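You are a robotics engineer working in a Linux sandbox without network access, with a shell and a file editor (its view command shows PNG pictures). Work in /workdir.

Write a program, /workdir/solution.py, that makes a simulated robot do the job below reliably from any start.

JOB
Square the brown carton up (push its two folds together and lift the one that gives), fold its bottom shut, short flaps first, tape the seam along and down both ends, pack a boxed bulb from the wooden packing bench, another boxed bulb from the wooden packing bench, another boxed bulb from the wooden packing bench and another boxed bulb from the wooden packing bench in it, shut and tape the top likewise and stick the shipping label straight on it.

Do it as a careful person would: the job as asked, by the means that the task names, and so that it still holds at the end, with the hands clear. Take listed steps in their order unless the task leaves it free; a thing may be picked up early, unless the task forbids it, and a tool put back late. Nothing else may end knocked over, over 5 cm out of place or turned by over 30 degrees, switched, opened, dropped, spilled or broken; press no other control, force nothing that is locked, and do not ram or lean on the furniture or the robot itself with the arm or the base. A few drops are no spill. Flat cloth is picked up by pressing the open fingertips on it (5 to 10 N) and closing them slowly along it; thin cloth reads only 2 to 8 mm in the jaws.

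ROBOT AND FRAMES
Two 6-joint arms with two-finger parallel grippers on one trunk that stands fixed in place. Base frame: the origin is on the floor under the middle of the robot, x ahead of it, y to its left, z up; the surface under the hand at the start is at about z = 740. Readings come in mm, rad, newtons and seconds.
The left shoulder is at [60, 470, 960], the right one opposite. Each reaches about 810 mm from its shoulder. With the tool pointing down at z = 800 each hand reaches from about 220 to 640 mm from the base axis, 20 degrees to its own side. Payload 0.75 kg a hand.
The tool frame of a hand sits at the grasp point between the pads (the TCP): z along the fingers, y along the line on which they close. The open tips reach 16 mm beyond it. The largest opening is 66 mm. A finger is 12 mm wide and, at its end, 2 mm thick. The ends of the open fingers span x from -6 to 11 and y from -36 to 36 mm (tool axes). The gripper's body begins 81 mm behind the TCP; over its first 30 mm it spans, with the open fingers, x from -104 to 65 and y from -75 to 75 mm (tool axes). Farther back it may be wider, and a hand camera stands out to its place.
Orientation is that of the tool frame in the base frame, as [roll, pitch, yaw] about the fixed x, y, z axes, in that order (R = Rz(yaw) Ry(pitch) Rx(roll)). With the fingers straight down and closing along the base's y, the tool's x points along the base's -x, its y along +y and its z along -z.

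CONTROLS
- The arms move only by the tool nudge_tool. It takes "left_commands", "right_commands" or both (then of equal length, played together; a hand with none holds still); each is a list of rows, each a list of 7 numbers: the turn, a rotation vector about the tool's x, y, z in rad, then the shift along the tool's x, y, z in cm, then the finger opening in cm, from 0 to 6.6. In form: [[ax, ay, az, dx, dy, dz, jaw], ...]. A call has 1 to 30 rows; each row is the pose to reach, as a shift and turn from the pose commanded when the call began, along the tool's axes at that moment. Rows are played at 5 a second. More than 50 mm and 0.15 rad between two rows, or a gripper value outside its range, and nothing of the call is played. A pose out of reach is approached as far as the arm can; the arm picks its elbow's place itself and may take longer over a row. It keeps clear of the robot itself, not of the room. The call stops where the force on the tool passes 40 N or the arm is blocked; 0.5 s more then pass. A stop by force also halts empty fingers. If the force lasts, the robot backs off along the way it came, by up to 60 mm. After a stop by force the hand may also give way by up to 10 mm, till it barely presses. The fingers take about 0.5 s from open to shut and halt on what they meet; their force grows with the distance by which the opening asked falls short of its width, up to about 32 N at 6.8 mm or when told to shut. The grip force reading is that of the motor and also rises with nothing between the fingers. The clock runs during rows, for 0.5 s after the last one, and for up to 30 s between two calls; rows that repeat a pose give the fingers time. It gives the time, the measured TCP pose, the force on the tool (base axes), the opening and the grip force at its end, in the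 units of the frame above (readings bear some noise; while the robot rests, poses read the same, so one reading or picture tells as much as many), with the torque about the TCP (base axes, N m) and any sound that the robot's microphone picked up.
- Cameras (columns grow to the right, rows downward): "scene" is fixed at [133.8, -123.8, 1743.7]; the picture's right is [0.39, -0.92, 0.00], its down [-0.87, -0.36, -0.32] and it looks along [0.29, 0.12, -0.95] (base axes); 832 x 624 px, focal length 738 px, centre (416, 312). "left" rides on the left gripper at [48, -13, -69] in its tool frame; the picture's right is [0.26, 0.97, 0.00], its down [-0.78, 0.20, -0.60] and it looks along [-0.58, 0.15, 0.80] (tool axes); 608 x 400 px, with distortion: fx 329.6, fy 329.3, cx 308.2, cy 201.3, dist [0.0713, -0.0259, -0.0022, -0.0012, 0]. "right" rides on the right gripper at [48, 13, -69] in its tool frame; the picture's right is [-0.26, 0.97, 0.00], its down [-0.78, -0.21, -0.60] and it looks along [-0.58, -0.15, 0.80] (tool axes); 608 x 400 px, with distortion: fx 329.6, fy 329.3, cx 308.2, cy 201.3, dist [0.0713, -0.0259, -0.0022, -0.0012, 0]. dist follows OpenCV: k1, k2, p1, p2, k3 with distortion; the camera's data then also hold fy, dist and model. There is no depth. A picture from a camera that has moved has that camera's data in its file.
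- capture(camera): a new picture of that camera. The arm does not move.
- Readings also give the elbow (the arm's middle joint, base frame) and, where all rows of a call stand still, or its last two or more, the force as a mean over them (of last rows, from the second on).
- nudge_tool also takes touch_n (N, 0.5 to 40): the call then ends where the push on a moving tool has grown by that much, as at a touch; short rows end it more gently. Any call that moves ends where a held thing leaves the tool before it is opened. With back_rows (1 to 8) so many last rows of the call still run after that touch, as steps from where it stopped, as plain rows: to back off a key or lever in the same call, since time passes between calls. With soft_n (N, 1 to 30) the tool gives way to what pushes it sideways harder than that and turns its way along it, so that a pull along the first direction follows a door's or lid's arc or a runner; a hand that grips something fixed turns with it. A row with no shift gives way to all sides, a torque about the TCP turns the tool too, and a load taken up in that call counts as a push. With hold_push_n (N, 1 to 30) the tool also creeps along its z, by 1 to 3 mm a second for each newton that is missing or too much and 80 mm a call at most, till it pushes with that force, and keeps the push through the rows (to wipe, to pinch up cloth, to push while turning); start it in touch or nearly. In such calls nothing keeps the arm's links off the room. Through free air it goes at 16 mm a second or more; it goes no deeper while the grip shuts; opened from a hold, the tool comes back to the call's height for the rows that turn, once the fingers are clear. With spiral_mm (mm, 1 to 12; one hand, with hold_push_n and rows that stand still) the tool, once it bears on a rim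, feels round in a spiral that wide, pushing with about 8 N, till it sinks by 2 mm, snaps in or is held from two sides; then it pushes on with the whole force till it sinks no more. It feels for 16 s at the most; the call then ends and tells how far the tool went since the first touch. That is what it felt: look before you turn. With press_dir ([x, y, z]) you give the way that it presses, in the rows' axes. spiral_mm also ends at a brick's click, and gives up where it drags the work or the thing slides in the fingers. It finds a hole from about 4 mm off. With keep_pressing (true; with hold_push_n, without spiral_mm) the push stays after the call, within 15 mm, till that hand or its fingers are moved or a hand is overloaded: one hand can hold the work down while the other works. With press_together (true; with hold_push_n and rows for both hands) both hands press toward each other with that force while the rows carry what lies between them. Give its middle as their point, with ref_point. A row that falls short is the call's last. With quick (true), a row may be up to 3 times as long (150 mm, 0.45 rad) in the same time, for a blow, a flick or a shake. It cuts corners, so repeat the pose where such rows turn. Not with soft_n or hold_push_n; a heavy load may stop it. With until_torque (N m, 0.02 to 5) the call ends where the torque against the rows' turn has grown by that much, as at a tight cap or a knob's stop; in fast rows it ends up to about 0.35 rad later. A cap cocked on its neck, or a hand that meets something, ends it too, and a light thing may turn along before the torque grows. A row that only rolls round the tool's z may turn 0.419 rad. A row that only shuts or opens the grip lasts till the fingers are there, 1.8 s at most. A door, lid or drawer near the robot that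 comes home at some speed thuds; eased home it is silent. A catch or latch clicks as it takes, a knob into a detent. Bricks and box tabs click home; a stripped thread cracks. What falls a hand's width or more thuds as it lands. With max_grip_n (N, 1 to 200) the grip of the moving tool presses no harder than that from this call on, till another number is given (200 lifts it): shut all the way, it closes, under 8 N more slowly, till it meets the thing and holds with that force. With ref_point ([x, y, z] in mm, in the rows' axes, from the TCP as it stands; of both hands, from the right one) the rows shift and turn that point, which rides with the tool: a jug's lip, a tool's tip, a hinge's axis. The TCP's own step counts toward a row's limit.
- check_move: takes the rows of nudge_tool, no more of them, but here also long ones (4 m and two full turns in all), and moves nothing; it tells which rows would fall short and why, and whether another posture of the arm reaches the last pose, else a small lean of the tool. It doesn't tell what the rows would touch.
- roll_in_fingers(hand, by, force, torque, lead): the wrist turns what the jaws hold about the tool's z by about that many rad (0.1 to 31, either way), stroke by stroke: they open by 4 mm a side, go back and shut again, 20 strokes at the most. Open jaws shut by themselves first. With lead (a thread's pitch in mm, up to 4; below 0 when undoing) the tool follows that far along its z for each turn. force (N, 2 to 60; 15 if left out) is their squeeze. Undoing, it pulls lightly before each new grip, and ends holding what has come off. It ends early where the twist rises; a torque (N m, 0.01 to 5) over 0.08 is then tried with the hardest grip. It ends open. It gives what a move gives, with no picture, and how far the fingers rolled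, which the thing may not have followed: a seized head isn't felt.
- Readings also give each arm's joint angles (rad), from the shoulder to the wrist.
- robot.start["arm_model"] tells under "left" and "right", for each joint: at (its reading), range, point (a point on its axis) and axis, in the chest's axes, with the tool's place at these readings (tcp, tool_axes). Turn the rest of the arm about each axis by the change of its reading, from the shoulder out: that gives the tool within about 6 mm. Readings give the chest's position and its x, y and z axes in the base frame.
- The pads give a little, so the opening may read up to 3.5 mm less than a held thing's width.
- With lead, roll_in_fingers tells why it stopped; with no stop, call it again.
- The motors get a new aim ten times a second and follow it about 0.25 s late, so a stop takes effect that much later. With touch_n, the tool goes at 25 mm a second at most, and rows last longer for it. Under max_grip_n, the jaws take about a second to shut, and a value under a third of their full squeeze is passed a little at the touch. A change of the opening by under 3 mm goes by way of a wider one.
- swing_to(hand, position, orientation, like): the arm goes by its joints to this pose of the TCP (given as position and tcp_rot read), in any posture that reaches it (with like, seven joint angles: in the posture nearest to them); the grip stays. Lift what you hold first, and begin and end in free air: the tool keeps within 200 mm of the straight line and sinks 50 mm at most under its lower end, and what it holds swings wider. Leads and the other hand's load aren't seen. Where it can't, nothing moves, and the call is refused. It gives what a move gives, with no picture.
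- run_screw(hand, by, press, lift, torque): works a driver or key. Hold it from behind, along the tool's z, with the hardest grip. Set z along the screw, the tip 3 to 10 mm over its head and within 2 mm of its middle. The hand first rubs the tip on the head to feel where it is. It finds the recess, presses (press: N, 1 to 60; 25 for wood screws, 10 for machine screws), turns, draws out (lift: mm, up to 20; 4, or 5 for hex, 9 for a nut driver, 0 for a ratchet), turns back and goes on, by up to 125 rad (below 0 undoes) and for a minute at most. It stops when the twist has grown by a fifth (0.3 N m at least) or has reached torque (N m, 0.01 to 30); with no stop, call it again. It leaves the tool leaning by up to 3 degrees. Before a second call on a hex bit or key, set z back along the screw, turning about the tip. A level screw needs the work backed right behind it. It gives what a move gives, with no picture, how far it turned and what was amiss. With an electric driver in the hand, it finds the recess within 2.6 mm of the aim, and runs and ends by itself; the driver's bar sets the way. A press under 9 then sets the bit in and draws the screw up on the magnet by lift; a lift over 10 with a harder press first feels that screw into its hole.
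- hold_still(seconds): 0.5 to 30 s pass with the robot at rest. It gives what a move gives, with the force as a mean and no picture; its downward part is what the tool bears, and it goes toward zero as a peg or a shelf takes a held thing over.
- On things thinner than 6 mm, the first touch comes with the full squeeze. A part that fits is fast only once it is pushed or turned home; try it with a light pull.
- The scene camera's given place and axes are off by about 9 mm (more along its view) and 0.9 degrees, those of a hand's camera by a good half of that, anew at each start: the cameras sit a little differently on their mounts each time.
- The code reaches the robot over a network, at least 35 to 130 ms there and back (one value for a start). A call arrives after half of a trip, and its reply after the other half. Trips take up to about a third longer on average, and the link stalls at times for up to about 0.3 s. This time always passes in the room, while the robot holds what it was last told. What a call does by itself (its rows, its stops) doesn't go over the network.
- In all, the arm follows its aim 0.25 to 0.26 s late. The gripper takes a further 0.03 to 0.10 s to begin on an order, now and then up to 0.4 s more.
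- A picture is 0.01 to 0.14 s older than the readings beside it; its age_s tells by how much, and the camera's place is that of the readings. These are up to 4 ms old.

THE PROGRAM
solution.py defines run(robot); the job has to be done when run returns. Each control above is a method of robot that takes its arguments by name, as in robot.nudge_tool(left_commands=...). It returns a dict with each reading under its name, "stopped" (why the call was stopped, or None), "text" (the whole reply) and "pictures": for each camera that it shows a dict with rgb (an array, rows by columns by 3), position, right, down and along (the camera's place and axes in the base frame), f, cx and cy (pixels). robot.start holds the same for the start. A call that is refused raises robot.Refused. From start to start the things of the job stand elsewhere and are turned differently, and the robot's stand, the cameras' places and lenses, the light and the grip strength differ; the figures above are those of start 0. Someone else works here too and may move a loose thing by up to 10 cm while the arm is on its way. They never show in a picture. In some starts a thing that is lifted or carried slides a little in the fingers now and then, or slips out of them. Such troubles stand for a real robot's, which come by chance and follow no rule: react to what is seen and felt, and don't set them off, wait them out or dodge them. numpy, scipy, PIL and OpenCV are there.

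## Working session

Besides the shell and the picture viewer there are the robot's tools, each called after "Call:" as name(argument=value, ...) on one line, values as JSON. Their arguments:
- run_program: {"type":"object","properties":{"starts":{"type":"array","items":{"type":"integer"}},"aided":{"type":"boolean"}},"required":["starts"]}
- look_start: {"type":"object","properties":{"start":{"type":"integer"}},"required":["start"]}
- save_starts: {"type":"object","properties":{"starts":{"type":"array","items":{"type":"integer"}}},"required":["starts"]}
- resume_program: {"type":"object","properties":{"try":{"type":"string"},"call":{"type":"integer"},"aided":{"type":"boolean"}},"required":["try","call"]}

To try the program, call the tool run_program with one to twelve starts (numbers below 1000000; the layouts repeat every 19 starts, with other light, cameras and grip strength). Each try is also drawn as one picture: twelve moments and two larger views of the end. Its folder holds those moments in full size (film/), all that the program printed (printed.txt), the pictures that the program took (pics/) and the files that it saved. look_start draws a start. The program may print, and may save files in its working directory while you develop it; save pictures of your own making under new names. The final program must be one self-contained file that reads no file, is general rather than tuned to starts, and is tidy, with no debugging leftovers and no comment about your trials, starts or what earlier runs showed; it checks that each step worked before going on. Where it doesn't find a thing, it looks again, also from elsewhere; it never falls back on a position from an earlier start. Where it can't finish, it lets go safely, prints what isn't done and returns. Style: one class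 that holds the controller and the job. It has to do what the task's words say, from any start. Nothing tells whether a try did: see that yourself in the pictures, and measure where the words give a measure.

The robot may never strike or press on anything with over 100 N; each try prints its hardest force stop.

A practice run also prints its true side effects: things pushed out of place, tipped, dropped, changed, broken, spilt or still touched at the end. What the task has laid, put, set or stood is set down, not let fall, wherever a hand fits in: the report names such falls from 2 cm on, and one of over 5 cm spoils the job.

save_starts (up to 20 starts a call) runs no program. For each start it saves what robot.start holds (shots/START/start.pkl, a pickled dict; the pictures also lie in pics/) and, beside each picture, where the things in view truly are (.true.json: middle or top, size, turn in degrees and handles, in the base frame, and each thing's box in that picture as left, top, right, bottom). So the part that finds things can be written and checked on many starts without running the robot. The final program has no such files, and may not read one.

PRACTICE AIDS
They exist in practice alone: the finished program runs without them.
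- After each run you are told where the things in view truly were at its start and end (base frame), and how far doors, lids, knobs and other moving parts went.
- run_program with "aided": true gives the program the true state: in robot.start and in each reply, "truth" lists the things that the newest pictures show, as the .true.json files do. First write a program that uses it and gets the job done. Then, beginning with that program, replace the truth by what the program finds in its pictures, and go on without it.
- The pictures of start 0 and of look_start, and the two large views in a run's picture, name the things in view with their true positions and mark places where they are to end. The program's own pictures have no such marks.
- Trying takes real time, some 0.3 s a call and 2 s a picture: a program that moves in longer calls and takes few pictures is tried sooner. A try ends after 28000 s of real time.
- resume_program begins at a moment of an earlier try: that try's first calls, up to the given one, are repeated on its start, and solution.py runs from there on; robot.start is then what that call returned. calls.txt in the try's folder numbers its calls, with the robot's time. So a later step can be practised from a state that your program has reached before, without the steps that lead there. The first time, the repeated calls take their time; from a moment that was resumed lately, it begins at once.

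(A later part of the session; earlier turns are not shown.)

View /tmp/m.png

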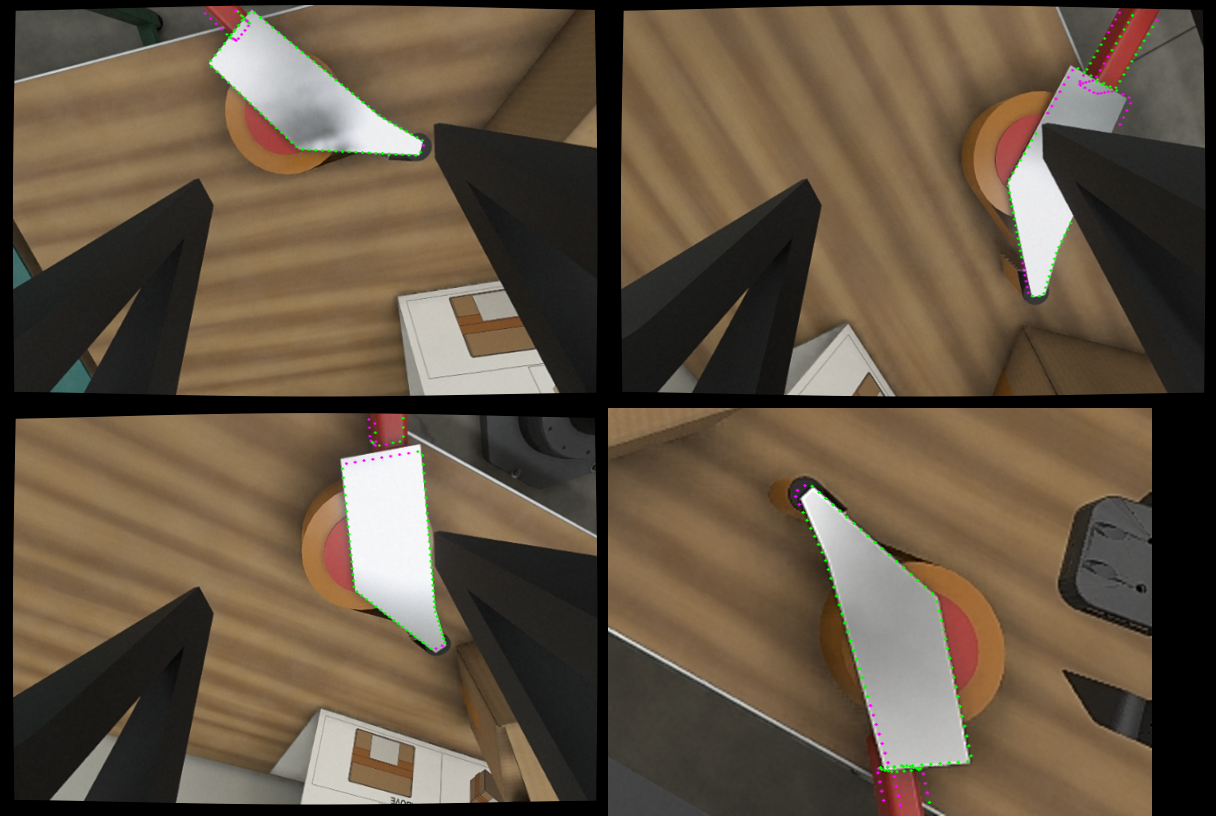

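```bash
cd /workdir/src; ls; wc -l *.py; grep -n "overturned_gun_shape" -A28 a_shapes.py | head -80
```

```text
a_head.py
a_shapes.py
b.sh
b_ctrl.py
c_see.py
d_job.py
f_tape.py
g_label.py
g_main.py
h.py
t1.py
t2.py
t3.py
t4.py
z_run.py
  249 a_head.py
  232 a_shapes.py
  153 b_ctrl.py
  294 c_see.py
  328 d_job.py
  181 f_tape.py
   55 g_label.py
  134 g_main.py
  194 h.py
    1 t1.py
   19 t2.py
    8 t3.py
   18 t4.py
    4 z_run.py
 1870 total
72:def overturned_gun_shape():
73-    corners = (-187, 12), (-47, 1), (-3, -6), (3, 4), (-81, 70), (-187, 69), (-187, 12)
74-    colours = spots(RED, range(-285, -195, 12), (34,), -15) + spots(WHITE, range(-170, -79, 18), (25, 55), -29)
75-    return lines(*[[x, y, -29] for x, y in corners]) + block([52, 9.7, 14.4], [-241, 34, 0]), colours
76-
77-
78-def gun_thing(T, spread=FLAT):
79:    return thing(gun_shape if T[2, 2] > 0 else overturned_gun_shape, T, spread)
80-
81-
82-def held_gun_shape(*grasp):
83-    """The gun in the tool's frame."""
84-    T = inverse(gun_grasp(*grasp))
85-    quads, red = map(np.array, gun_shape())
86-    return place(T, quads), np.c_[place(T, red[:, :3]), red[:, 3]]
87-
88-
89-def thing(shape, T, spread=FLAT, more=()):
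90-    """A shape at about this pose. spread tells how far off that may be, and its further measures."""
91-    return SimpleNamespace(shape=shape, guess=T, more=np.array(more, float), spread=np.array(spread, float),
92-                           change=np.zeros(len(spread)))
93-
94-
95-def on_end(bulb):
96-    return bulb[2, 0] < -0.5
97-
98-
99-def bulb_thing(T, spread=FLAT):
100-    return thing(standing_bulb_shape if on_end(T) else bulb_shape, T, spread)
101-
102-
103-def pose_of(thing, change=None):
104-    change = thing.change if change is None else change
105-    return pose(thing.guess[:3, 3] + change[:3], from_rotvec(change[3:6]) @ thing.guess[:3, :3])
106-
107-
```

```bash
cd /workdir/src; cat c_see.py
```

```text
    # ------------------------------------------------------------------ seeing

    def picture_from(self, camera, data):
        focus, centre = np.float32([data["f"], data.get("fy", data["f"])]), np.float32([data["cx"], data["cy"]]) - 0.5
        lens = np.array([[focus[0], 0, centre[0]], [0, focus[1], centre[1]], [0, 0, 1]])
        rgb, whole = (cv2.undistort(np.asarray(image, np.uint8), lens, np.array(data.get("dist", np.zeros(5)), float))
                      for image in (data["rgb"], np.ones(np.shape(data["rgb"])[:2])))
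        picture = SimpleNamespace(camera=camera, rgb=rgb, focus=focus, centre=centre, given=given_pose(data))
        if camera in HANDS:
            angles = solve(camera, picture.given @ inverse(self.on_tool[camera]))
            picture.angles = self.read_angles(camera) if angles is None else angles
        picture.pose = self.camera_pose(picture, self.error[camera])
        if camera == "scene":
            for part in self.arm_parts():
                cv2.fillConvexPoly(whole, cv2.convexHull(np.int32(pixels(picture, place(inverse(picture.pose), part)))), 0)
        picture.free = (cv2.erode(whole, np.ones((9, 9)), borderValue=0) > 0) & ~self.fingers.get(camera, np.False_)
        return picture

    def arm_parts(self):
        """Points around each link and hand."""
        cube = 32 * np.array(list(product((-1, 1), repeat=3)))
        for hand in HANDS:
            T, joints, _ = forward(hand, self.read_angles(hand) + self.error[hand][:6])
            yield from (np.r_[a + cube, b + cube] for a, b in zip(joints[1:], joints[2:]))
            yield place(T, hand_outline(OPEN))

    def capture(self, camera):
        return self.picture_from(camera, self.robot.capture(camera=camera)["pictures"][camera])

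    def look(self, *cameras):
        self.wait(0.5)
        return [develop(self.capture(camera)) for camera in cameras]

    def camera_pose(self, picture, error):
        """Where a picture was taken from, given the errors of the arm's joints and of the mount."""
        mount = pose(error[6:9], from_rotvec(error[9:]))
        if picture.camera not in HANDS:
            return picture.given @ mount
        return forward(picture.camera, picture.angles + error[:6])[0] @ self.on_tool[picture.camera] @ mount

    def search(self, item, pictures, reach, turns, step=4):
        """Try a thing at every shift and turn; return the best places with their scores, best first."""
        shifts = np.array(list(product(*[np.arange(-far, far + 1, step) for far in reach], [0])))
        moves = np.tile(np.eye(4), (len(shifts), 1, 1))
        moves[:, :3, 3] = shifts
        turned = [item.change + np.radians(angle) * np.eye(len(item.change))[5] for angle in turns]
        scores = np.array([sum(agreement(picture, [outline(item, change)], moves) for picture in pictures)
                           for change in turned])
        peaks = np.argsort(-scores.max(0))[:1000]
        return [(scores[:, k].max(), shifted(pose_of(item, turned[scores[:, k].argmax()]), shifts[k])) for k in peaks]

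    def align(self, picture, things, far):
        """Turn the pose of a picture, by up to far, till it shows the things where they are."""
        outlines = [outline(item) for item in things]
        for tilt, roll in ((np.arange(-far, far + 0.1, 0.5), np.arange(-far, far + 0.1, 1.5)), (np.arange(-0.8, 0.9, 0.2),) * 2):
            turns = np.tile(np.eye(4), (len(tilt) ** 2 * len(roll), 1, 1))
            turns[:, :3, :3] = Rotation.from_rotvec(list(product(tilt, tilt, roll)), degrees=True).as_matrix()
            best = np.argmax(agreement(picture, outlines, picture.pose @ turns @ inverse(picture.pose)))
            picture.pose = picture.pose @ inverse(turns[best])

    def adjust(self, things, pictures, widths=(8, 6, 4, 3, 2, 2), calibrate=False):
        """Move the things and the pictures' poses till the edges fit, and with calibrate the errors too.

        Each thing is told how many of its points the pictures can show, and what share of them fits.
        """
        states = [item.change for item in things] + [self.error[camera] for camera in CAMERAS]
        spreads = [item.spread for item in things] + [ERROR_SPREAD[camera] * calibrate for camera in CAMERAS]
        spread = np.concatenate(spreads + [POSE_SLACK] * len(pictures))
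        starts = np.cumsum([0] + [len(state) for state in states] + [6] * len(pictures))
        columns = [slice(a, b) for a, b in zip(starts, starts[1:])]
        for width in widths:
            shapes = [outline(item)[0] for item in things]
            slopes = [np.array([outline(item, item.change + 1e-4 * step)[0] - quads for step in np.eye(len(item.change))])
                      .reshape(len(item.change), -1, 3) / 1e-4 for item, quads in zip(things, shapes)]
            prior = np.concatenate(states) / np.maximum(np.concatenate(spreads), 1e-9) * (np.concatenate(spreads) > 0)
            sums = squares(np.eye(len(prior), len(spread)), -prior, np.ones(len(prior)))
            tally = np.zeros((len(things), 2))
            for picture, own in zip(pictures, columns[len(states):]):
                for k, quads in enumerate(shapes):
                    (first, second, share), points, across = in_view(picture, quads, np.vstack(shapes), 8)
                    seen = place(inverse(picture.pose), points)
                    free = read(picture, picture.free, pixels(picture, seen))
                    if not free.any():
                        continue
                    miss, clear = nearest_edges(picture, pixels(picture, seen), across, width)
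                    tally[k] += free.sum(), (free & (clear > 0.1) & (np.abs(miss) < 1.6)).sum()
                    pull = np.c_[across * picture.focus, -(across * picture.focus * seen[:, :2]).sum(1) / seen[:, 2]]
                    pull /= seen[:, 2:]
                    motion = slopes[k][:, first] * (1 - share) + slopes[k][:, second] * share
                    row = np.zeros((len(points), len(spread)))
                    row[:, columns[k]] = (motion * (pull @ picture.pose[:3, :3].T)).sum(2).T
                    row[:, own] = -np.c_[pull, np.cross(seen, pull)]
                    weight = free * np.sqrt(clear / (1 + (miss / max(width / 3, 1)) ** 2)) / EDGE_NOISE
                    sums += squares(row * spread, miss, weight)
                error = self.error[picture.camera]
                gaps = np.array([gap_between(picture.pose, self.camera_pose(picture, error + step))
                                 for step in np.r_[np.zeros((1, 12)), 1e-4 * np.eye(12)]])
                row = np.zeros((6, len(spread)))
                row[:, own] = np.eye(6)
                row[:, columns[len(things) + CAMERAS.index(picture.camera)]] = (gaps[0] - gaps[1:]).T / 1e-4
                weight = 1 / POSE_SLACK / np.sqrt(1 + calibrate * ((gaps[0] / POSE_SLACK) ** 2).sum() / 25)
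                sums += squares(row * spread, gaps[0], weight)
            step = np.linalg.solve(sums[:, :-1], sums[:, -1]) * spread
            for state, own in zip(states, columns):
                state += step[own]
            for picture, own in zip(pictures, columns[len(states):]):
                picture.pose = picture.pose @ pose(step[own][:3], from_rotvec(step[own][3:]))
        for item, (count, hits) in zip(things, tally):
            item.count, item.fit = count, hits / max(count, 1)

    def find_bulbs(self, pictures, count, standing=False):
        """The places on the bench that look most like a boxed bulb that lies, or else stands on end."""
        places = self.search(bulb_thing(pose([430, 150, BENCH + BULB[2]])), pictures, (200, 300), range(0, 180, 8))
        if standing:
            places += self.search(bulb_thing(pose([430, 150, BENCH + BULB[0]], turn(Y, 90))), pictures, (200, 300), range(0, 90, 9))
        bulbs = []
        for score, T in sorted(places, key=lambda scored: -scored[0]):
            ends = place(T, [-30 * X, 0 * X, 30 * X])
            if len(bulbs) < count and all(clearance(ends, [(bulb.guess, BULB)]) > 16 for bulb in bulbs):
                bulbs.append(bulb_thing(T))
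        return bulbs

    def best_place(self, shape, middle, pictures, reach, turns):
        return thing(shape, self.search(thing(shape, pose(middle)), pictures, reach, turns)[0][1])

    def calibrate(self, scene, close):
        """Fit the arms' and the cameras' errors to the survey's pictures; return the things in them."""
        for hand in HANDS:
            brightest = np.max([picture.rgb.max(2) for picture in close if picture.camera == hand], axis=0)
            self.fingers[hand] = cv2.dilate((brightest < 110).astype(np.uint8), np.ones((9, 9))) > 0
        for picture in scene + close:
            picture.free &= ~self.fingers.get(picture.camera, np.False_)
            develop(picture)
        things = [self.best_place(blank_shape, (410, -230, BENCH), scene, (120, 200), np.arange(-36, 37, 1.5)),
                  self.best_place(label_shape, (620, 150, BENCH + FEEDER), scene, (140, 200), range(-45, 46, 5)),
                  *self.find_bulbs(scene, 4)]
        self.adjust(things, scene, (4, 3, 2))
        for picture in close:
            self.align(picture, things, 7.5)
        self.adjust(things, scene + close, (6, 6, 6, 6, 5, 4, 3, 3), calibrate=True)
        for picture in scene + close:
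            picture.pose = self.camera_pose(picture, self.error[picture.camera])
            self.align(picture, things, 1.5)
        things[2:] = [self.best_place(bench_shape, (265, 400, BENCH), scene + close, (80, 140), np.arange(-2, 2.1, 0.5)),
                      *self.find_bulbs(scene[:1] + close[::2], 4)]
        self.adjust(things, scene + close, (6, 5, 4, 4, 3, 3, 3, 3, 2, 2, 2, 2), calibrate=True)
        return things

    def survey(self):
        """Calibrate the arms and the cameras on the things on the bench, and note where those lie."""
        for hand in HANDS:
            self.synchronise(hand)
        self.park()
        scene, close = [self.capture("scene")], []
        for hand in HANDS:
            for q in SURVEY:
                self.swing({hand: forward(hand, q)[0]}, OPEN)
                self.wait(0.5)
                close.append(self.capture(hand))
            scene.append(self.capture("scene"))
            self.park(hand)
        things = self.calibrate(scene, close)
        for hand in HANDS:
            self.synchronise(hand)
        if things[0].fit < 0.75 or things[1].fit < 0.6:
            self.error, self.fingers = {c: np.zeros(12) for c in CAMERAS}, {}
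            raise Mishap("the pictures do not agree")
        self.blank, self.label, corner, *bulbs = map(pose_of, things)
        self.near_edge, self.left_end = corner[:2, 3]
        self.bulbs = dict(enumerate(sorted(bulbs, key=lambda T: -T[1, 3])))

    def scan(self, item, pictures, index, values):
        """Set one of a thing's further measures to the value that suits the pictures best."""
        changes = np.tile(item.change, (len(values), 1))
        changes[:, 6 + index] = values - item.more[index]
        scores = [sum(agreement(picture, [outline(item, change)], np.eye(4)[None])[0] for picture in pictures)
                  for change in changes]
        item.change = changes[np.argmax(scores - 0.08 * np.abs(changes[:, 6 + index]))]

    def likeliest(self, item, pictures):
        """A thing's place near where it is expected, or farther off if it shows much better there."""
        near = self.search(item, pictures, (20, 20), range(-6, 7, 2))[0]
        far = self.search(item, pictures, (120, 120), range(-39, 40, 3))[0]
        return far[1] if far[0] > max(1.2 * near[0] + 6, 28) else near[1]

    def locate(self, item, pictures):
        """Fit a thing to pictures from some way off."""
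        item.guess = self.likeliest(item, pictures)
        for index in np.flatnonzero(item.spread[6:] > 10):
            self.scan(item, pictures, index, np.arange(max(item.more[index] - 60, -45), 91, 3))
        self.adjust([item], pictures, (5, 4, 3, 3, 2, 2))
        return item

    def confirm(self, item, hand, turns=range(-6, 7, 2)):
        """Just before a hand takes hold, fit a thing once more from close by; return its pose."""
        picture, = self.look(hand)
        expected, item.guess = item.guess, self.search(item, [picture], (24, 24), turns, 1.5)[0][1]
        self.adjust([item], [picture], (5, 4, 3, 3, 2))
        if item.fit < 0.66 or colour_share(picture, item) < 0.72 or apart(expected, item.guess)[0] > 20:
            raise Mishap("it is not where it was")
        return pose_of(item)

    def unmoved(self):
        """Make sure that the carton has not been moved while the hands were on their way."""
        item = self.carton_thing()
        if apart(self.likeliest(item, self.look("scene")), item.guess)[0] > 14:
            raise Mishap("the carton is not where it was")

    def watch(self, target, hands=HANDS, attempt=0):
        """Draw the hands back to either side, their cameras on the target; elsewhere for later attempts."""
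        eyes = {h: np.r_[target[:2] + [-50 - 25 * attempt, (370 - 45 * attempt) * SIDE[h]], 1100 + 20 * attempt] for h in hands}
        self.swing({h: viewpoint(h, np.clip(eye, [200, -620, 0], [430, 620, 2000]), target) for h, eye in eyes.items()}, OPEN)
        return self.look(*hands, "scene")

    def find(self, items, hands=HANDS, enough=0.55):
        """Look for a thing that is in one of several states, the likeliest first."""
        for attempt in range(3):
            pictures = self.watch(items[0].guess[:3, 3], hands, attempt)
            fitted = [self.locate(thing(item.shape, item.guess, item.spread, item.more), pictures) for item in items]
            best = max(fitted, key=lambda item: item.fit + 0.03 * (item is fitted[0]))
            if best.fit > enough:
                self.pictures = pictures
                return best
        raise Mishap("it is not to be seen")

    def carton_thing(self):
        """The carton as it should be now. Only a standing carton's upper flaps are in doubt."""
        if self.folds is None:
            return thing(blank_shape, self.blank)
        standing = self.carton[2, 2] > 0.5
        flaps = [25 * (standing and angle < 90) for angle in self.folds[2:]]
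        return thing(carton_shape, self.carton, (*FLAT, 4 * (self.folds[1] < 90 and min(self.folds[2:]) < 90), 0, *flaps), self.folds)

    def find_carton(self, *earlier):
        """Find the carton as it should be now, or else in one of its earlier states."""
        found = self.find([self.carton_thing(), *earlier], ["right"] if self.has_label else HANDS)
        if found.shape is blank_shape:
            self.blank, self.folds = pose_of(found), None
        else:
            self.carton, self.folds = pose_of(found), found.more + found.change[6:]
            self.folds[2:] = 90 if min(self.folds[2:4]) > 72 else np.minimum(self.folds[2:], 89)

    def look_for_bulbs(self):
        """Find anew all the bulbs that are not packed yet."""
        pictures = self.watch(np.array([400, 150, BENCH]), ["left"]) + self.watch(np.array([400, 280, BENCH]), ["left"], 2)[:1]
        found = self.find_bulbs(pictures, len(self.bulbs), standing=True)
        self.adjust(found, pictures)
        for index in sorted(self.bulbs, key=lambda k: min(apart(self.bulbs[k], bulb.guess)[0] for bulb in found)):
            nearest = np.argmin([apart(self.bulbs[index], bulb.guess)[0] for bulb in found])
            self.bulbs[index] = pose_of(found.pop(nearest))

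    def find_gun(self):
        """Find the tape gun on the right half of the bench, whichever way round it lies."""
        pictures = []
        for eye in ((320, -500, 1100), (410, -600, 1080), (250, -620, 1050)):
            self.swing({"right": viewpoint("right", np.array(eye), np.array([450, -530, BENCH]))}, OPEN)
            pictures += self.look("right")
            for side in (0, 180):
                gun = gun_thing(pose([540, -560, BENCH + 29], turn(X, side)))
                gun.guess = self.search(gun, pictures[-2:], (320, 290), range(0, 360, 4), 5)[0][1]
                self.adjust([gun], pictures)
                if gun.fit > 0.65 and gun.count > 60 and colour_share(pictures[-1], gun) > 0.7:
                    return pose_of(gun)
        raise Mishap("the tape gun is not to be seen")

    def measure_gun(self):
        """See with the left camera how the gun sits in the right hand's fingers; tell if that worked."""
        picture, = self.look("left")
        hangs, slides, below = np.arange(20, 121), np.arange(-60, 31, 2), -10 - place(self.held, 9 * Z)[2]
        scores = np.array([agreement(picture, [outline(thing(gun_shape, T))], np.array([pose(-by * T[:3, 0]) for by in slides]))
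                           for T in (self.tool("right") @ inverse(gun_grasp(hang, 0, below)) for hang in hangs)])
        row, column = np.unravel_index(scores.argmax(), scores.shape)
        gun = thing(held_gun_shape, self.tool("right"), (4, 4, 4, 0, 0, 0, 20, 4, 1.5), (hangs[row], -2, below))
        gun.change[7] = slides[column] + 2
        self.adjust([gun], [picture], (8, 6, 5, 4, 3, 3, 2, 2))
        if gun.fit > 0.62:
            self.held = gun_grasp(*gun.more + gun.change[6:])
        return gun.fit > 0.62

    def tape_shows(self):
        """Whether the newest pictures show tape along the seam and down both ends."""
        end = HALF[1] + CARD
        quads = outline(self.carton_thing())[0]
        for y, z in ((-end, TOP - 30), (-90, TOP + 1), (0, TOP + 1), (90, TOP + 1), (end, TOP - 30)):
            points = place(self.carton, [[x, y, z] for x in (-8, 8, -50, 50)])
            tints = []
            for picture in self.pictures:
                at = pixels(picture, place(inverse(picture.pose), points))
                if (read(picture, picture.free, at) & unhidden(points, picture.pose[:3, 3], quads)).all():
                    red, green, _ = read(picture, picture.tone, at).T + 1
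                    tints.append(min((green / red)[:2]) / min((green / red)[2:]))
            if tints and min(tints) > 0.955:
                return False
        return True
```

```bash
cd /workdir/src; cat a_head.py; sed -n 1,72p a_shapes.py; sed -n 104,232p a_shapes.py
```

```text
"""Set up a folding carton with two arms, pack four boxed bulbs, tape it and label it.

Lengths are in mm, forces in N. Poses are 4 x 4 matrices in the base frame. Joint angles are
in rad, other angles in degrees.
"""
from functools import partial
from itertools import product
from types import SimpleNamespace

import cv2
import numpy as np
from scipy.spatial.transform import Rotation

X, Y, Z = np.eye(3)
HANDS = ("left", "right")
CAMERAS = (*HANDS, "scene")
SIDE = {"left": 1, "right": -1}

# The arms: links, joint ranges, and how the soft joints give way.
LINKS = np.array([[0, 0, 0], [59.55, 0, 300], [0, 0, 200], [0, 0, 100], [0, 0, 104.7], [0, 0, 95]])
JOINT_LOW = np.array([-3.054, -1.815, 0.035, -3.054, -1.832, -3.054])
JOINT_HIGH = np.array([3.054, 1.221, 3.106, 3.054, 2.199, 3.054])
STIFFNESS = np.array([68, 265, 200, 36, 65, 12.0])  # N m / rad
FRICTION = np.array([3, 11, 7.5, 4, 4, 3]) / 1000  # rad by which a joint trails its aim
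SAG = np.array([0, 15, 12, 80, 25, 0]) / 1000  # rad for each m of gravity's lever
FINGERTIP = 16
OPEN = 66

# Where the hand cameras sit on the tools; the pictures' data give the same.
CAMERA_AT = np.array([48, -13, -69])
CAMERA_AXES = np.array([[0.26, 0.97, 0], [-0.78, 0.2, -0.6], [-0.58, 0.15, 0.8]])

# Joint angles from which each hand's camera surveys the bench.
SURVEY = np.array([[0.65, 0.04, 1.67, -0.03, 1.64, -0.39], [0.56, -0.39, 2.42, 0.28, 0.53, -1.62],
                   [1.2, 0.39, 1.55, -0.88, 1.05, -1.8], [1.0, 0.78, 0.78, 0.0, 1.55, -0.59],
                   [1.07, 0.65, 0.73, 0.08, 1.92, 0.25], [0.67, 0.07, 2.22, 1.67, 0.94, -0.08],
                   [-0.14, 0.39, 1.84, 0.82, 1.88, -0.92], [-0.2, -0.06, 2.27, 1.49, 1.03, 2.05]])

# How far off things may be (mm and rad): six joints and a mount, one picture, a thing on the bench.
ERROR_SPREAD = {hand: np.array([0.018, 0.005, 0.006, 0.05, 0.02, 0.035, 3, 3, 7, 0.007, 0.007, 0.007]) for hand in HANDS}
ERROR_SPREAD["scene"] = np.array([0, 0, 0, 0, 0, 0, 6, 6, 14, 0.012, 0.012, 0.012])
POSE_SLACK = np.array([1, 1, 1, 0.0035, 0.0035, 0.0035])
FLAT = (40, 40, 0, 0, 0, 0.3)
KNOWN = (4, 4, 0, 0, 0, 0.06)
EDGE_NOISE = 2.5  # pixels
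CLEAR_EDGE = 0.04  # change of brightness for each pixel
DIRECTIONS = 12
WHITE, BROWN, RED, DARK = range(DIRECTIONS, DIRECTIONS + 4)

# The things. A carton's frame lies in the middle of its walls: y along the seam, z up.
BENCH = 740
HALF = np.array([80, 120, 56])
FLAP = 80
CARD = 3.5
BULB = np.array([44, 24, 24])
GUN_WEIGHT = 3.7
GUN_MASS_CENTRE = np.array([-105, 50, 0])  # from the roller: x to the nose, y to the roll's side
ROLLER_RADIUS = 11.5
GUN_HANG = 68
HANDLE_PLAY = 6.3  # how far a push on the roller turns the handle in the fingers
TOP = 58  # the shut flaps' outer face
GIVE = 1.5  # how far they sink under the roller
FLOOR = -50  # the inner face of the shut bottom
TAPE_LEG = 55
FEEDER = 75
LABEL = np.array([57, 38])
LABEL_ACROSS = 35
LABEL_PINCH = 12
LABEL_PITCH = 28

TRIES = 4

# Forces.
SQUEEZE = 8
WALL_PRESS = 6
TOP_PRESS = 8
HOLD_PRESS = 14
LOOSE_GRIP = 14  # lets the gun's handle swivel between the pads
FIRM_GRIP = 24


class Mishap(Exception):
    """A step did not go as it should."""


def unit(v):
    return np.asarray(v, float) / np.linalg.norm(v)


def sin(degrees):
    return np.sin(np.radians(degrees))


def cos(degrees):
    return np.cos(np.radians(degrees))


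def from_rotvec(v):
    return cv2.Rodrigues(np.asarray(v, float))[0]


def to_rotvec(R):
    return Rotation.from_matrix(R).as_rotvec()


def turn(axis, degrees):
    return from_rotvec(unit(axis) * np.radians(degrees))


def aim(z, x):
    """The rotation with this z axis and its x axis as near to x as can be."""
    z = unit(z)
    x = unit(x - z * (x @ z))
    return np.column_stack([x, np.cross(z, x), z])


DOWN = aim(-Z, -X)


def pose(p=(0, 0, 0), R=np.eye(3)):
    T = np.eye(4)
    T[:3, :3], T[:3, 3] = R, p
    return T


def flat(x, y, z, yaw):
    return pose([x, y, z], turn(Z, yaw))


def yaw_of(T):
    return np.degrees(np.arctan2(-T[0, 1], T[1, 1]))


def wrap(angle, period=360):
    return (angle + period / 2) % period - period / 2


def inverse(T):
    return pose(-T[:3, :3].T @ T[:3, 3], T[:3, :3].T)


def place(T, points):
    return np.asarray(points, float) @ T[:3, :3].T + T[:3, 3]


def shifted(T, by):
    return pose(T[:3, 3] + by, T[:3, :3])


def apart(A, B):
    """Distance and angle (rad) between two poses."""
    return np.linalg.norm(A[:3, 3] - B[:3, 3]), np.linalg.norm(to_rotvec(A[:3, :3].T @ B[:3, :3]))


def gap_between(A, B):
    """The shift and turn, in A's axes, that take A to B."""
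    D = inverse(A) @ B
    return np.r_[D[:3, 3], to_rotvec(D[:3, :3])]


def blend(A, B, t):
    R = A[:3, :3] @ from_rotvec(to_rotvec(A[:3, :3].T @ B[:3, :3]) * t)
    return pose(A[:3, 3] + (B[:3, 3] - A[:3, 3]) * t, R)


def tips_at(point, R):
    """The tool pose that has the middle of the fingertips at this point."""
    return pose(np.asarray(point, float) - FINGERTIP * R[:, 2], R)


def goal(T, force=(0, 0, 0), jaw=None, point=None):
    """A tool pose, the force that the tool exerts there (at point, else the TCP), and the jaw."""
    lever = np.zeros(3) if point is None else (point - T[:3, 3]) / 1000
    return T, np.r_[force, np.cross(lever, force)], jaw


def forward(hand, q):
    """The tool pose at these joint angles, and each joint's place and axis."""
    roll = -SIDE[hand] * Z
    T = pose([60, 470 * SIDE[hand], 960])
    points, axes = [], []
    for angle, axis, link in zip(q, (roll, Y, Y, roll, Y, roll), LINKS):
        points.append(T[:3, 3])
        axes.append(T[:3, :3] @ axis)
        R = from_rotvec(axis * angle)
        T = T @ pose(R @ link, R)
    return T, np.array(points), np.array(axes)


def solve(hand, T, margin=0.0):
    """The joint angles for a tool pose, with the wrist bent forward; None if out of reach."""
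    side = SIDE[hand]
    wrist = T[:3, 3] - LINKS[4:, 2].sum() * T[:3, 2] - [60, 470 * side, 960]
    upper, fore, crank = np.linalg.norm(LINKS[1]), 300, np.arctan2(LINKS[1, 0], LINKS[1, 2])
    bend = (wrist @ wrist - upper ** 2 - fore ** 2) / (2 * upper * fore)
    if abs(bend) > 1:
        return None
    bend, heading = np.arccos(bend), np.arctan2(wrist[1], wrist[0])
    lift = np.arctan2(np.hypot(*wrist[:2]), wrist[2]) - crank
    lift -= np.arctan2(fore * np.sin(bend), upper + fore * np.cos(bend))
    M = (from_rotvec(Z * heading) @ from_rotvec(Y * (lift + bend + crank))).T @ T[:3, :3]
    q = np.array([-side * heading, lift, bend + crank, -side * np.arctan2(M[1, 2], M[0, 2]),
                  np.arccos(np.clip(M[2, 2], -1, 1)), -side * np.arctan2(M[2, 1], -M[2, 0])])
    fits = (q > JOINT_LOW + margin).all() and (q < JOINT_HIGH - margin).all()
    return q if fits and bend > 2 * margin and q[4] > margin else None


def camera_on(hand):
    """The pose of a hand's camera in its tool frame."""
    mirror = np.array([1, SIDE[hand], 1])
    return pose(CAMERA_AT * mirror, aim(CAMERA_AXES[2] * mirror, CAMERA_AXES[0] * mirror * SIDE[hand]))


def viewpoint(hand, eye, target):
    """A tool pose in reach that puts the camera at eye, looking at target, as level as can be."""
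    level = aim(target - eye, np.cross(Z, target - eye))
    for roll in sorted(range(-180, 180, 15), key=abs):
        T = pose(eye, level @ turn(Z, roll)) @ inverse(camera_on(hand))
        if solve(hand, T, 0.1) is not None:
            return T
    raise Mishap("a viewpoint is out of reach")


def hand_outline(jaw):
    """Points on the fingers, the rail, the mount and the camera of a hand, in its tool frame."""
    fingers = [[x, side * (jaw / 2 + 2 + min(0.42 * back, 25)), FINGERTIP - back]
               for back in range(0, 97, 12) for side in (1, -1) for x in (-6, min(6 + 0.34 * back, 30))]
    rail = product((-35, 35), range(-75, 76, 30), (-81, -105))
    return np.array([*fingers, *rail, *product((-104, -70, 65), (-28, 28), (-95, -135)), [65, 0, -69]])


def clearance(points, boxes):
    """How far these points stay from boxes, each a pose and its half size."""
    gaps = np.vstack([np.abs(place(inverse(T), points)) - half for T, half in boxes])
    return (np.linalg.norm(np.maximum(gaps, 0), axis=1) + np.minimum(gaps.max(1), 0)).min()


def bulb_grasp(lean, back):
    """The tool's pose in a bulb's frame: leaning along the bulb, and back from its middle that way."""
    return pose([-back, 0, BULB[2] - 7], aim(X * sin(lean) - Z * cos(lean), X))


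def gun_grasp(hang, along=0, below=0):
    """The tool's pose in the gun's frame when the nose hangs down from the fingers by this angle.

    along and below tell how far the fingers have crept over the handle.
    """
    return pose([-218 + along, 34, -11 - below], turn(Y, -hang) @ aim(-Z, X)) @ pose(-9 * Z)

# ---------------------------------------------------------------------- what the things look like
# A shape is a list of parallelograms, whose sides show as edges and which hide what lies behind
# them, and a list of spots, each a point and the colour that it has.

def sheet(x0, x1, y0, y1, z=0):
    return np.array([[x0, y0, z], [x1, y0, z], [x1, y1, z], [x0, y1, z]], float)


def lines(*points):
    return [np.array([a, b, b, a], float) for a, b in zip(points, points[1:])]


def circle(x, y, z, radius):
    return lines(*[[x + radius * cos(a), y + radius * sin(a), z] for a in range(0, 361, 20 if radius > 20 else 45)])


def block(half, middle=(0, 0, 0)):
    return [np.roll(sheet(-1, 1, -1, 1, side), axis, 1) * half + middle for axis in range(3) for side in (-1, 1)]


def spots(colour, xs, ys, z):
    return [(x, y, z, colour) for x in xs for y in ys]


def bench_shape():
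    return lines([0, -800, 0], [0, 0, 0], [400, 0, 0]), spots(BROWN, (10, 20), range(-300, 0, 29), 0)


def blank_shape():
    half = (lines([0, 200.5, 5], [55, 200.5, 5]) + lines([57, 197, 7], [132, 197, 7])
            + lines([132.5, 195, 9], [132.5, 43, 11], [57, 43, 11.5])
            + lines([57, 37, 12.5], [136.5, 37, 12.5], [136.5, -197, 12], [57, -197, 12])
            + lines([55, -201.5, 10], [0, -201.5, 10]))
    return half + [quad * [-1, 1, 1] for quad in half], spots(BROWN, (-125, -60, 60, 125), range(-185, 186, 74), 10)


def carton_shape(shear, bottom, *top):
    """The walls and flaps. top tells how far the near, far, right and left flaps are folded in."""
    quads = []
    for (axis, side), folded in zip(product((0, 1), (-1, 1)), top):
        out, along = side * np.eye(3)[axis], np.eye(3)[1 - axis]
        middle, crease = out * (HALF[axis] + CARD / 2), HALF[2] - 4 * axis
        quads.append(middle + sheet(-1, 1, -1, 1) @ [along * (HALF[1 - axis] + 1), Z * crease, out])
        for up, angle in ((Z, folded), (-Z, bottom)):
            reach = FLAP * (up * cos(angle) - out * sin(angle))
            hinge = middle + up * (crease + CARD / 2 * sin(angle)) - out * CARD / 2 * sin(angle)
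            quads.append(hinge + sheet(-1, 1, 0, 1) @ [along * (HALF[1 - axis] - 3), reach, out])
    return np.array(quads) @ [[cos(shear), sin(shear), 0], Y, Z], []


def bulb_shape():
    around = spots(BROWN, (-52, 52), (-16, 0, 16), -24) + spots(BROWN, range(-36, 37, 24), (-31, 31), -24)
    return block(BULB - 0.3), around + spots(WHITE, range(-18, 19, 9), range(-20, 21, 10), 24)


def standing_bulb_shape():
    around = [(44, y, z, BROWN) for y, z in product((-31, -10, 10, 31), repeat=2) if 31 in (abs(y), abs(z))]
    return block(BULB - 0.3), around + [(-44, y, z, WHITE) for y, z in product(range(-18, 19, 9), repeat=2)]


def label_shape(ground=DARK):
    around = spots(ground, range(-25, 66, 15), (-48, 48), -2) + spots(ground, (67,), (-30, -10, 10, 30), -2)
    return [sheet(-57, 57, -38, 38)], around + spots(WHITE, range(-50, 51, 20), (-33, -11, 11, 33), 0)


def gun_shape():
    roll = circle(-104.5, 60.7, 24.3, 54.3) + circle(-104.5, 60.7, 25, 38.3) + circle(0, 0, 25, 10.5)
    red = spots(RED, (-124, -104, -84), (40, 60, 80), 26) + spots(RED, range(-285, -170, 12), (34,), 15)
    return roll + block([64.5, 9.7, 14.4], [-228.5, 34, 0]), red


def overturned_gun_shape():
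    change = thing.change if change is None else change
    return pose(thing.guess[:3, 3] + change[:3], from_rotvec(change[3:6]) @ thing.guess[:3, :3])


def outline(thing, change=None):
    """A thing's parallelograms and spots in the base frame."""
    change = thing.change if change is None else change
    quads, colours = thing.shape(*thing.more + change[6:])
    T, colours = pose_of(thing, change), np.reshape(colours, (-1, 4))
    return place(T, quads), np.c_[place(T, colours[:, :3]), colours[:, 3]]


def edge_samples(quads, spacing):
    """Points along all sides, each as the numbers of two corners and its share of the way between."""
    corners = quads.reshape(-1, 3)
    first = np.arange(len(corners))
    second = first - first % 4 + (first + 1) % 4
    once = np.unique(np.round(corners[first] + corners[second], 1), axis=0, return_index=True)[1]
    counts = np.round(np.linalg.norm(corners[first] - corners[second], axis=1)[once] / spacing + 0.3).astype(int)
    shares = np.concatenate([(np.arange(count) + 0.5) / max(count, 1) for count in counts])
    return np.repeat(first[once], counts), np.repeat(second[once], counts), shares[:, None]


def unhidden(points, eye, quads):
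    """Which points have none of the parallelograms between themselves and the eye."""
    sides = quads[:, [1, 3]] - quads[:, :1]
    normals = np.cross(sides[:, 0], sides[:, 1])
    solid = np.linalg.norm(normals, axis=1) > 1
    sides, origins, normals = sides[solid], quads[solid, 0], normals[solid]
    normals /= np.linalg.norm(normals, axis=1)[:, None]
    height, eye_height = ((points[:, None] - origins) * normals).sum(2), ((eye - origins) * normals).sum(1)
    share = height / (height - eye_height + 1e-9)
    hits = points[:, None] + share[..., None] * (eye - points)[:, None] - origins
    inside = (np.abs(np.einsum("pqi,qij->pqj", hits, np.linalg.pinv(sides)) - 0.5) < 0.5).all(2)
    return ~(inside & (height * np.sign(eye_height) < -1.5)).any(1)


# ---------------------------------------------------------------------- pictures

def given_pose(data):
    return pose(data["position"], aim(data["along"], np.array(data["right"])))


def develop(picture):
    """Work out where a picture has edges of each direction, and each colour."""
    tone = cv2.GaussianBlur(picture.rgb.astype(np.float32), (0, 0), 0.9)
    across, down = (cv2.Sobel(tone, cv2.CV_32F, k, 1 - k) / 8 / (tone + 30) for k in (1, 0))
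    layers = []
    for angle in np.arange(DIRECTIONS) * 180 / DIRECTIONS:
        c, s = np.float32(cos(angle)), np.float32(sin(angle))
        edge = np.linalg.norm(across * c + down * s, axis=2) - 1.5 * np.linalg.norm(down * c - across * s, axis=2)
        edge = cv2.dilate(np.clip(edge / CLEAR_EDGE, 0, 1) * picture.free, np.ones((3, 3)))
        layers.append(cv2.GaussianBlur(edge, (0, 0), 1.2) - cv2.blur(edge, (21, 21)))
    red, green, blue = np.moveaxis(tone + 1, 2, 0)
    light = np.percentile(red[picture.free], 75)
    colours = ((blue > 0.66 * red) & (red > 0.75 * light),
               (blue < 0.66 * red) & (green > 0.6 * red) & (red > 40),
               (green < 0.62 * red) & (blue > 0.7 * green) & (red > 60),
               (red < 0.55 * light) & (blue > 0.9 * red))
    layers += [cv2.blur(colour.astype(np.float32), (3, 3)) - 0.5 for colour in colours]
    picture.tone, picture.layers = tone, (np.array(layers) * picture.free * 100).astype(np.int8)
    return picture


def pixels(picture, points):
    """Where points, given in the camera's frame, appear in the picture."""
    return points[..., :2] / np.maximum(points[..., 2:], 1) * picture.focus + picture.centre


def read(picture, image, at, *layer):
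    """The image's values at these pixels. Its rim stands for all that lies outside."""
    column, row = (np.clip(at[..., k] + 0.5, 0, picture.free.shape[1 - k] - 1).astype(int) for k in (0, 1))
    return image[(*layer, row, column)]


def in_view(picture, quads, blinds, spacing):
    """The points along the edges, whether the picture can show them, and the way across each edge."""
    first, second, share = edge_samples(quads, spacing)
    corners = quads.reshape(-1, 3)
    points = corners[first] * (1 - share) + corners[second] * share
    seen = place(inverse(picture.pose), [points, points + 0.01 * (corners[second] - corners[first])])
    along = np.diff(pixels(picture, seen), axis=0)[0] + 1e-9
    across = along[:, ::-1] * [1, -1] / np.linalg.norm(along, axis=1)[:, None]
    shown = unhidden(points, picture.pose[:3, 3], blinds) & (seen[0, :, 2] > 40)
    return (first[shown], second[shown], share[shown]), points[shown], across[shown]


def agreement(picture, outlines, moves):
    """How well the picture shows the outlines after each of these moves, and of how many points."""
    quads, colours = (np.vstack(part) for part in zip(*outlines))
    _, points, across = in_view(picture, quads, quads, 12)
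    colours = colours[unhidden(colours[:, :3], picture.pose[:3, 3], quads)]
    direction = np.round(np.arctan2(across[:, 1], across[:, 0]) / np.pi * DIRECTIONS) % DIRECTIONS
    layer = np.r_[direction, colours[:, 3]].astype(int)
    points = np.vstack([np.r_[points, colours[:, :3]].T, np.ones(len(layer))]).astype(np.float32)
    views = (inverse(picture.pose) @ moves)[:, :3].astype(np.float32)
    return np.concatenate([read(picture, picture.layers, pixels(picture, (some @ points).transpose(0, 2, 1)), layer).sum(1)
                           for some in np.array_split(views, len(views) // 500 + 1)]) / 100


def squares(rows, misses, weights):
    """These rows' part in the normal equations of a weighted least-squares fit."""
    return (rows.T * weights ** 2) @ np.c_[rows, misses]


def colour_share(picture, item):
    """What share of a thing's spots has the right colour in the picture."""
    quads, colours = outline(item)
    colours = colours[unhidden(colours[:, :3], picture.pose[:3, 3], quads)]
    at = pixels(picture, place(inverse(picture.pose), colours[:, :3]))
    matches = read(picture, picture.layers, at, colours[:, 3].astype(int)) > 0
    return matches.sum() / max(read(picture, picture.free, at).sum(), 1)


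def nearest_edges(picture, at, across, width):
    """For each pixel, how far across the likeliest edge lies, and how clear it is (0 to 1)."""
    steps = np.arange(-width - 2, width + 3)
    strip = steps[:, None, None] * across[:, None, None] + [[-2], [0], [2]] * (across[:, ::-1] * [1, -1])[:, None, None]
    grid = (at[:, None, None] + strip).reshape(len(at), -1, 2).astype(np.float32)
    profile = cv2.remap(picture.tone, grid, None, cv2.INTER_LINEAR).reshape(len(at), -1, 3, 3).mean(2)
    slope = np.linalg.norm((profile[:, 2:] - profile[:, :-2]) / (profile.mean(1, keepdims=True) + 30), axis=2) / 2
    before, here, after = slope[:, :-2], slope[:, 1:-1], slope[:, 2:]
    clear = np.clip(here / CLEAR_EDGE - 0.2, 0, 1) * (here >= before) * (here > after)
    clear *= read(picture, picture.free, grid[:, 7:-6:3])
    best = np.arange(len(at)), np.argmax(clear * here ** 0.3 * np.exp(-(steps[2:-2] / width) ** 2), axis=1)
    peak = steps[2:-2] + np.clip((after - before) / (2 * (2 * here - before - after) + 1e-9), -0.5, 0.5)
    return peak[best], clear[best]
```

```bash
cd /workdir/src; cat /tmp/w1.py; ls /tmp/*.py; cat b.sh
```

```text
exec(open('/workdir/dev/v.py').read())
def state(run,t=1e9):
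    S=pickle.load(open(f'/workdir/runs/{run}/states.pkl','rb')); s=Packer(SimpleNamespace(start=pickle.load(open(f'/workdir/shots/10/start.pkl','rb'))))
    s.__dict__.update(pickle.loads(S[max(k for k in S if k<=t)])); return s
def pic(s,run,n): return develop(filepic(s,glob.glob(f'/workdir/runs/{run}/pics/{n:03d}_*.png')[0]))
def nums(R,c): return [int(os.path.basename(f)[:3]) for f in sorted(glob.glob(f'/workdir/runs/{R}/pics/*{c}.png'))]
/tmp/a.py
/tmp/b.py
/tmp/des.py
/tmp/h.py
/tmp/k.py
/tmp/mem.py
/tmp/p.py
/tmp/p2.py
/tmp/r1.py
/tmp/r2.py
/tmp/st.py
/tmp/st2.py
/tmp/t.py
/tmp/v1.py
/tmp/v2.py
/tmp/v3.py
/tmp/v4.py
/tmp/v5.py
/tmp/v6.py
/tmp/v7.py
/tmp/w1.py
/tmp/w2.py
#!/bin/bash
cd /workdir/src; cat a_head.py $(ls a_[i-z]*.py 2>/dev/null) b_ctrl.py $(ls c_*.py 2>/dev/null) d_job.py f_tape.py $(ls g_*.py 2>/dev/null) h.py "$@" > ../solution.py; python3 -m py_compile ../solution.py
```

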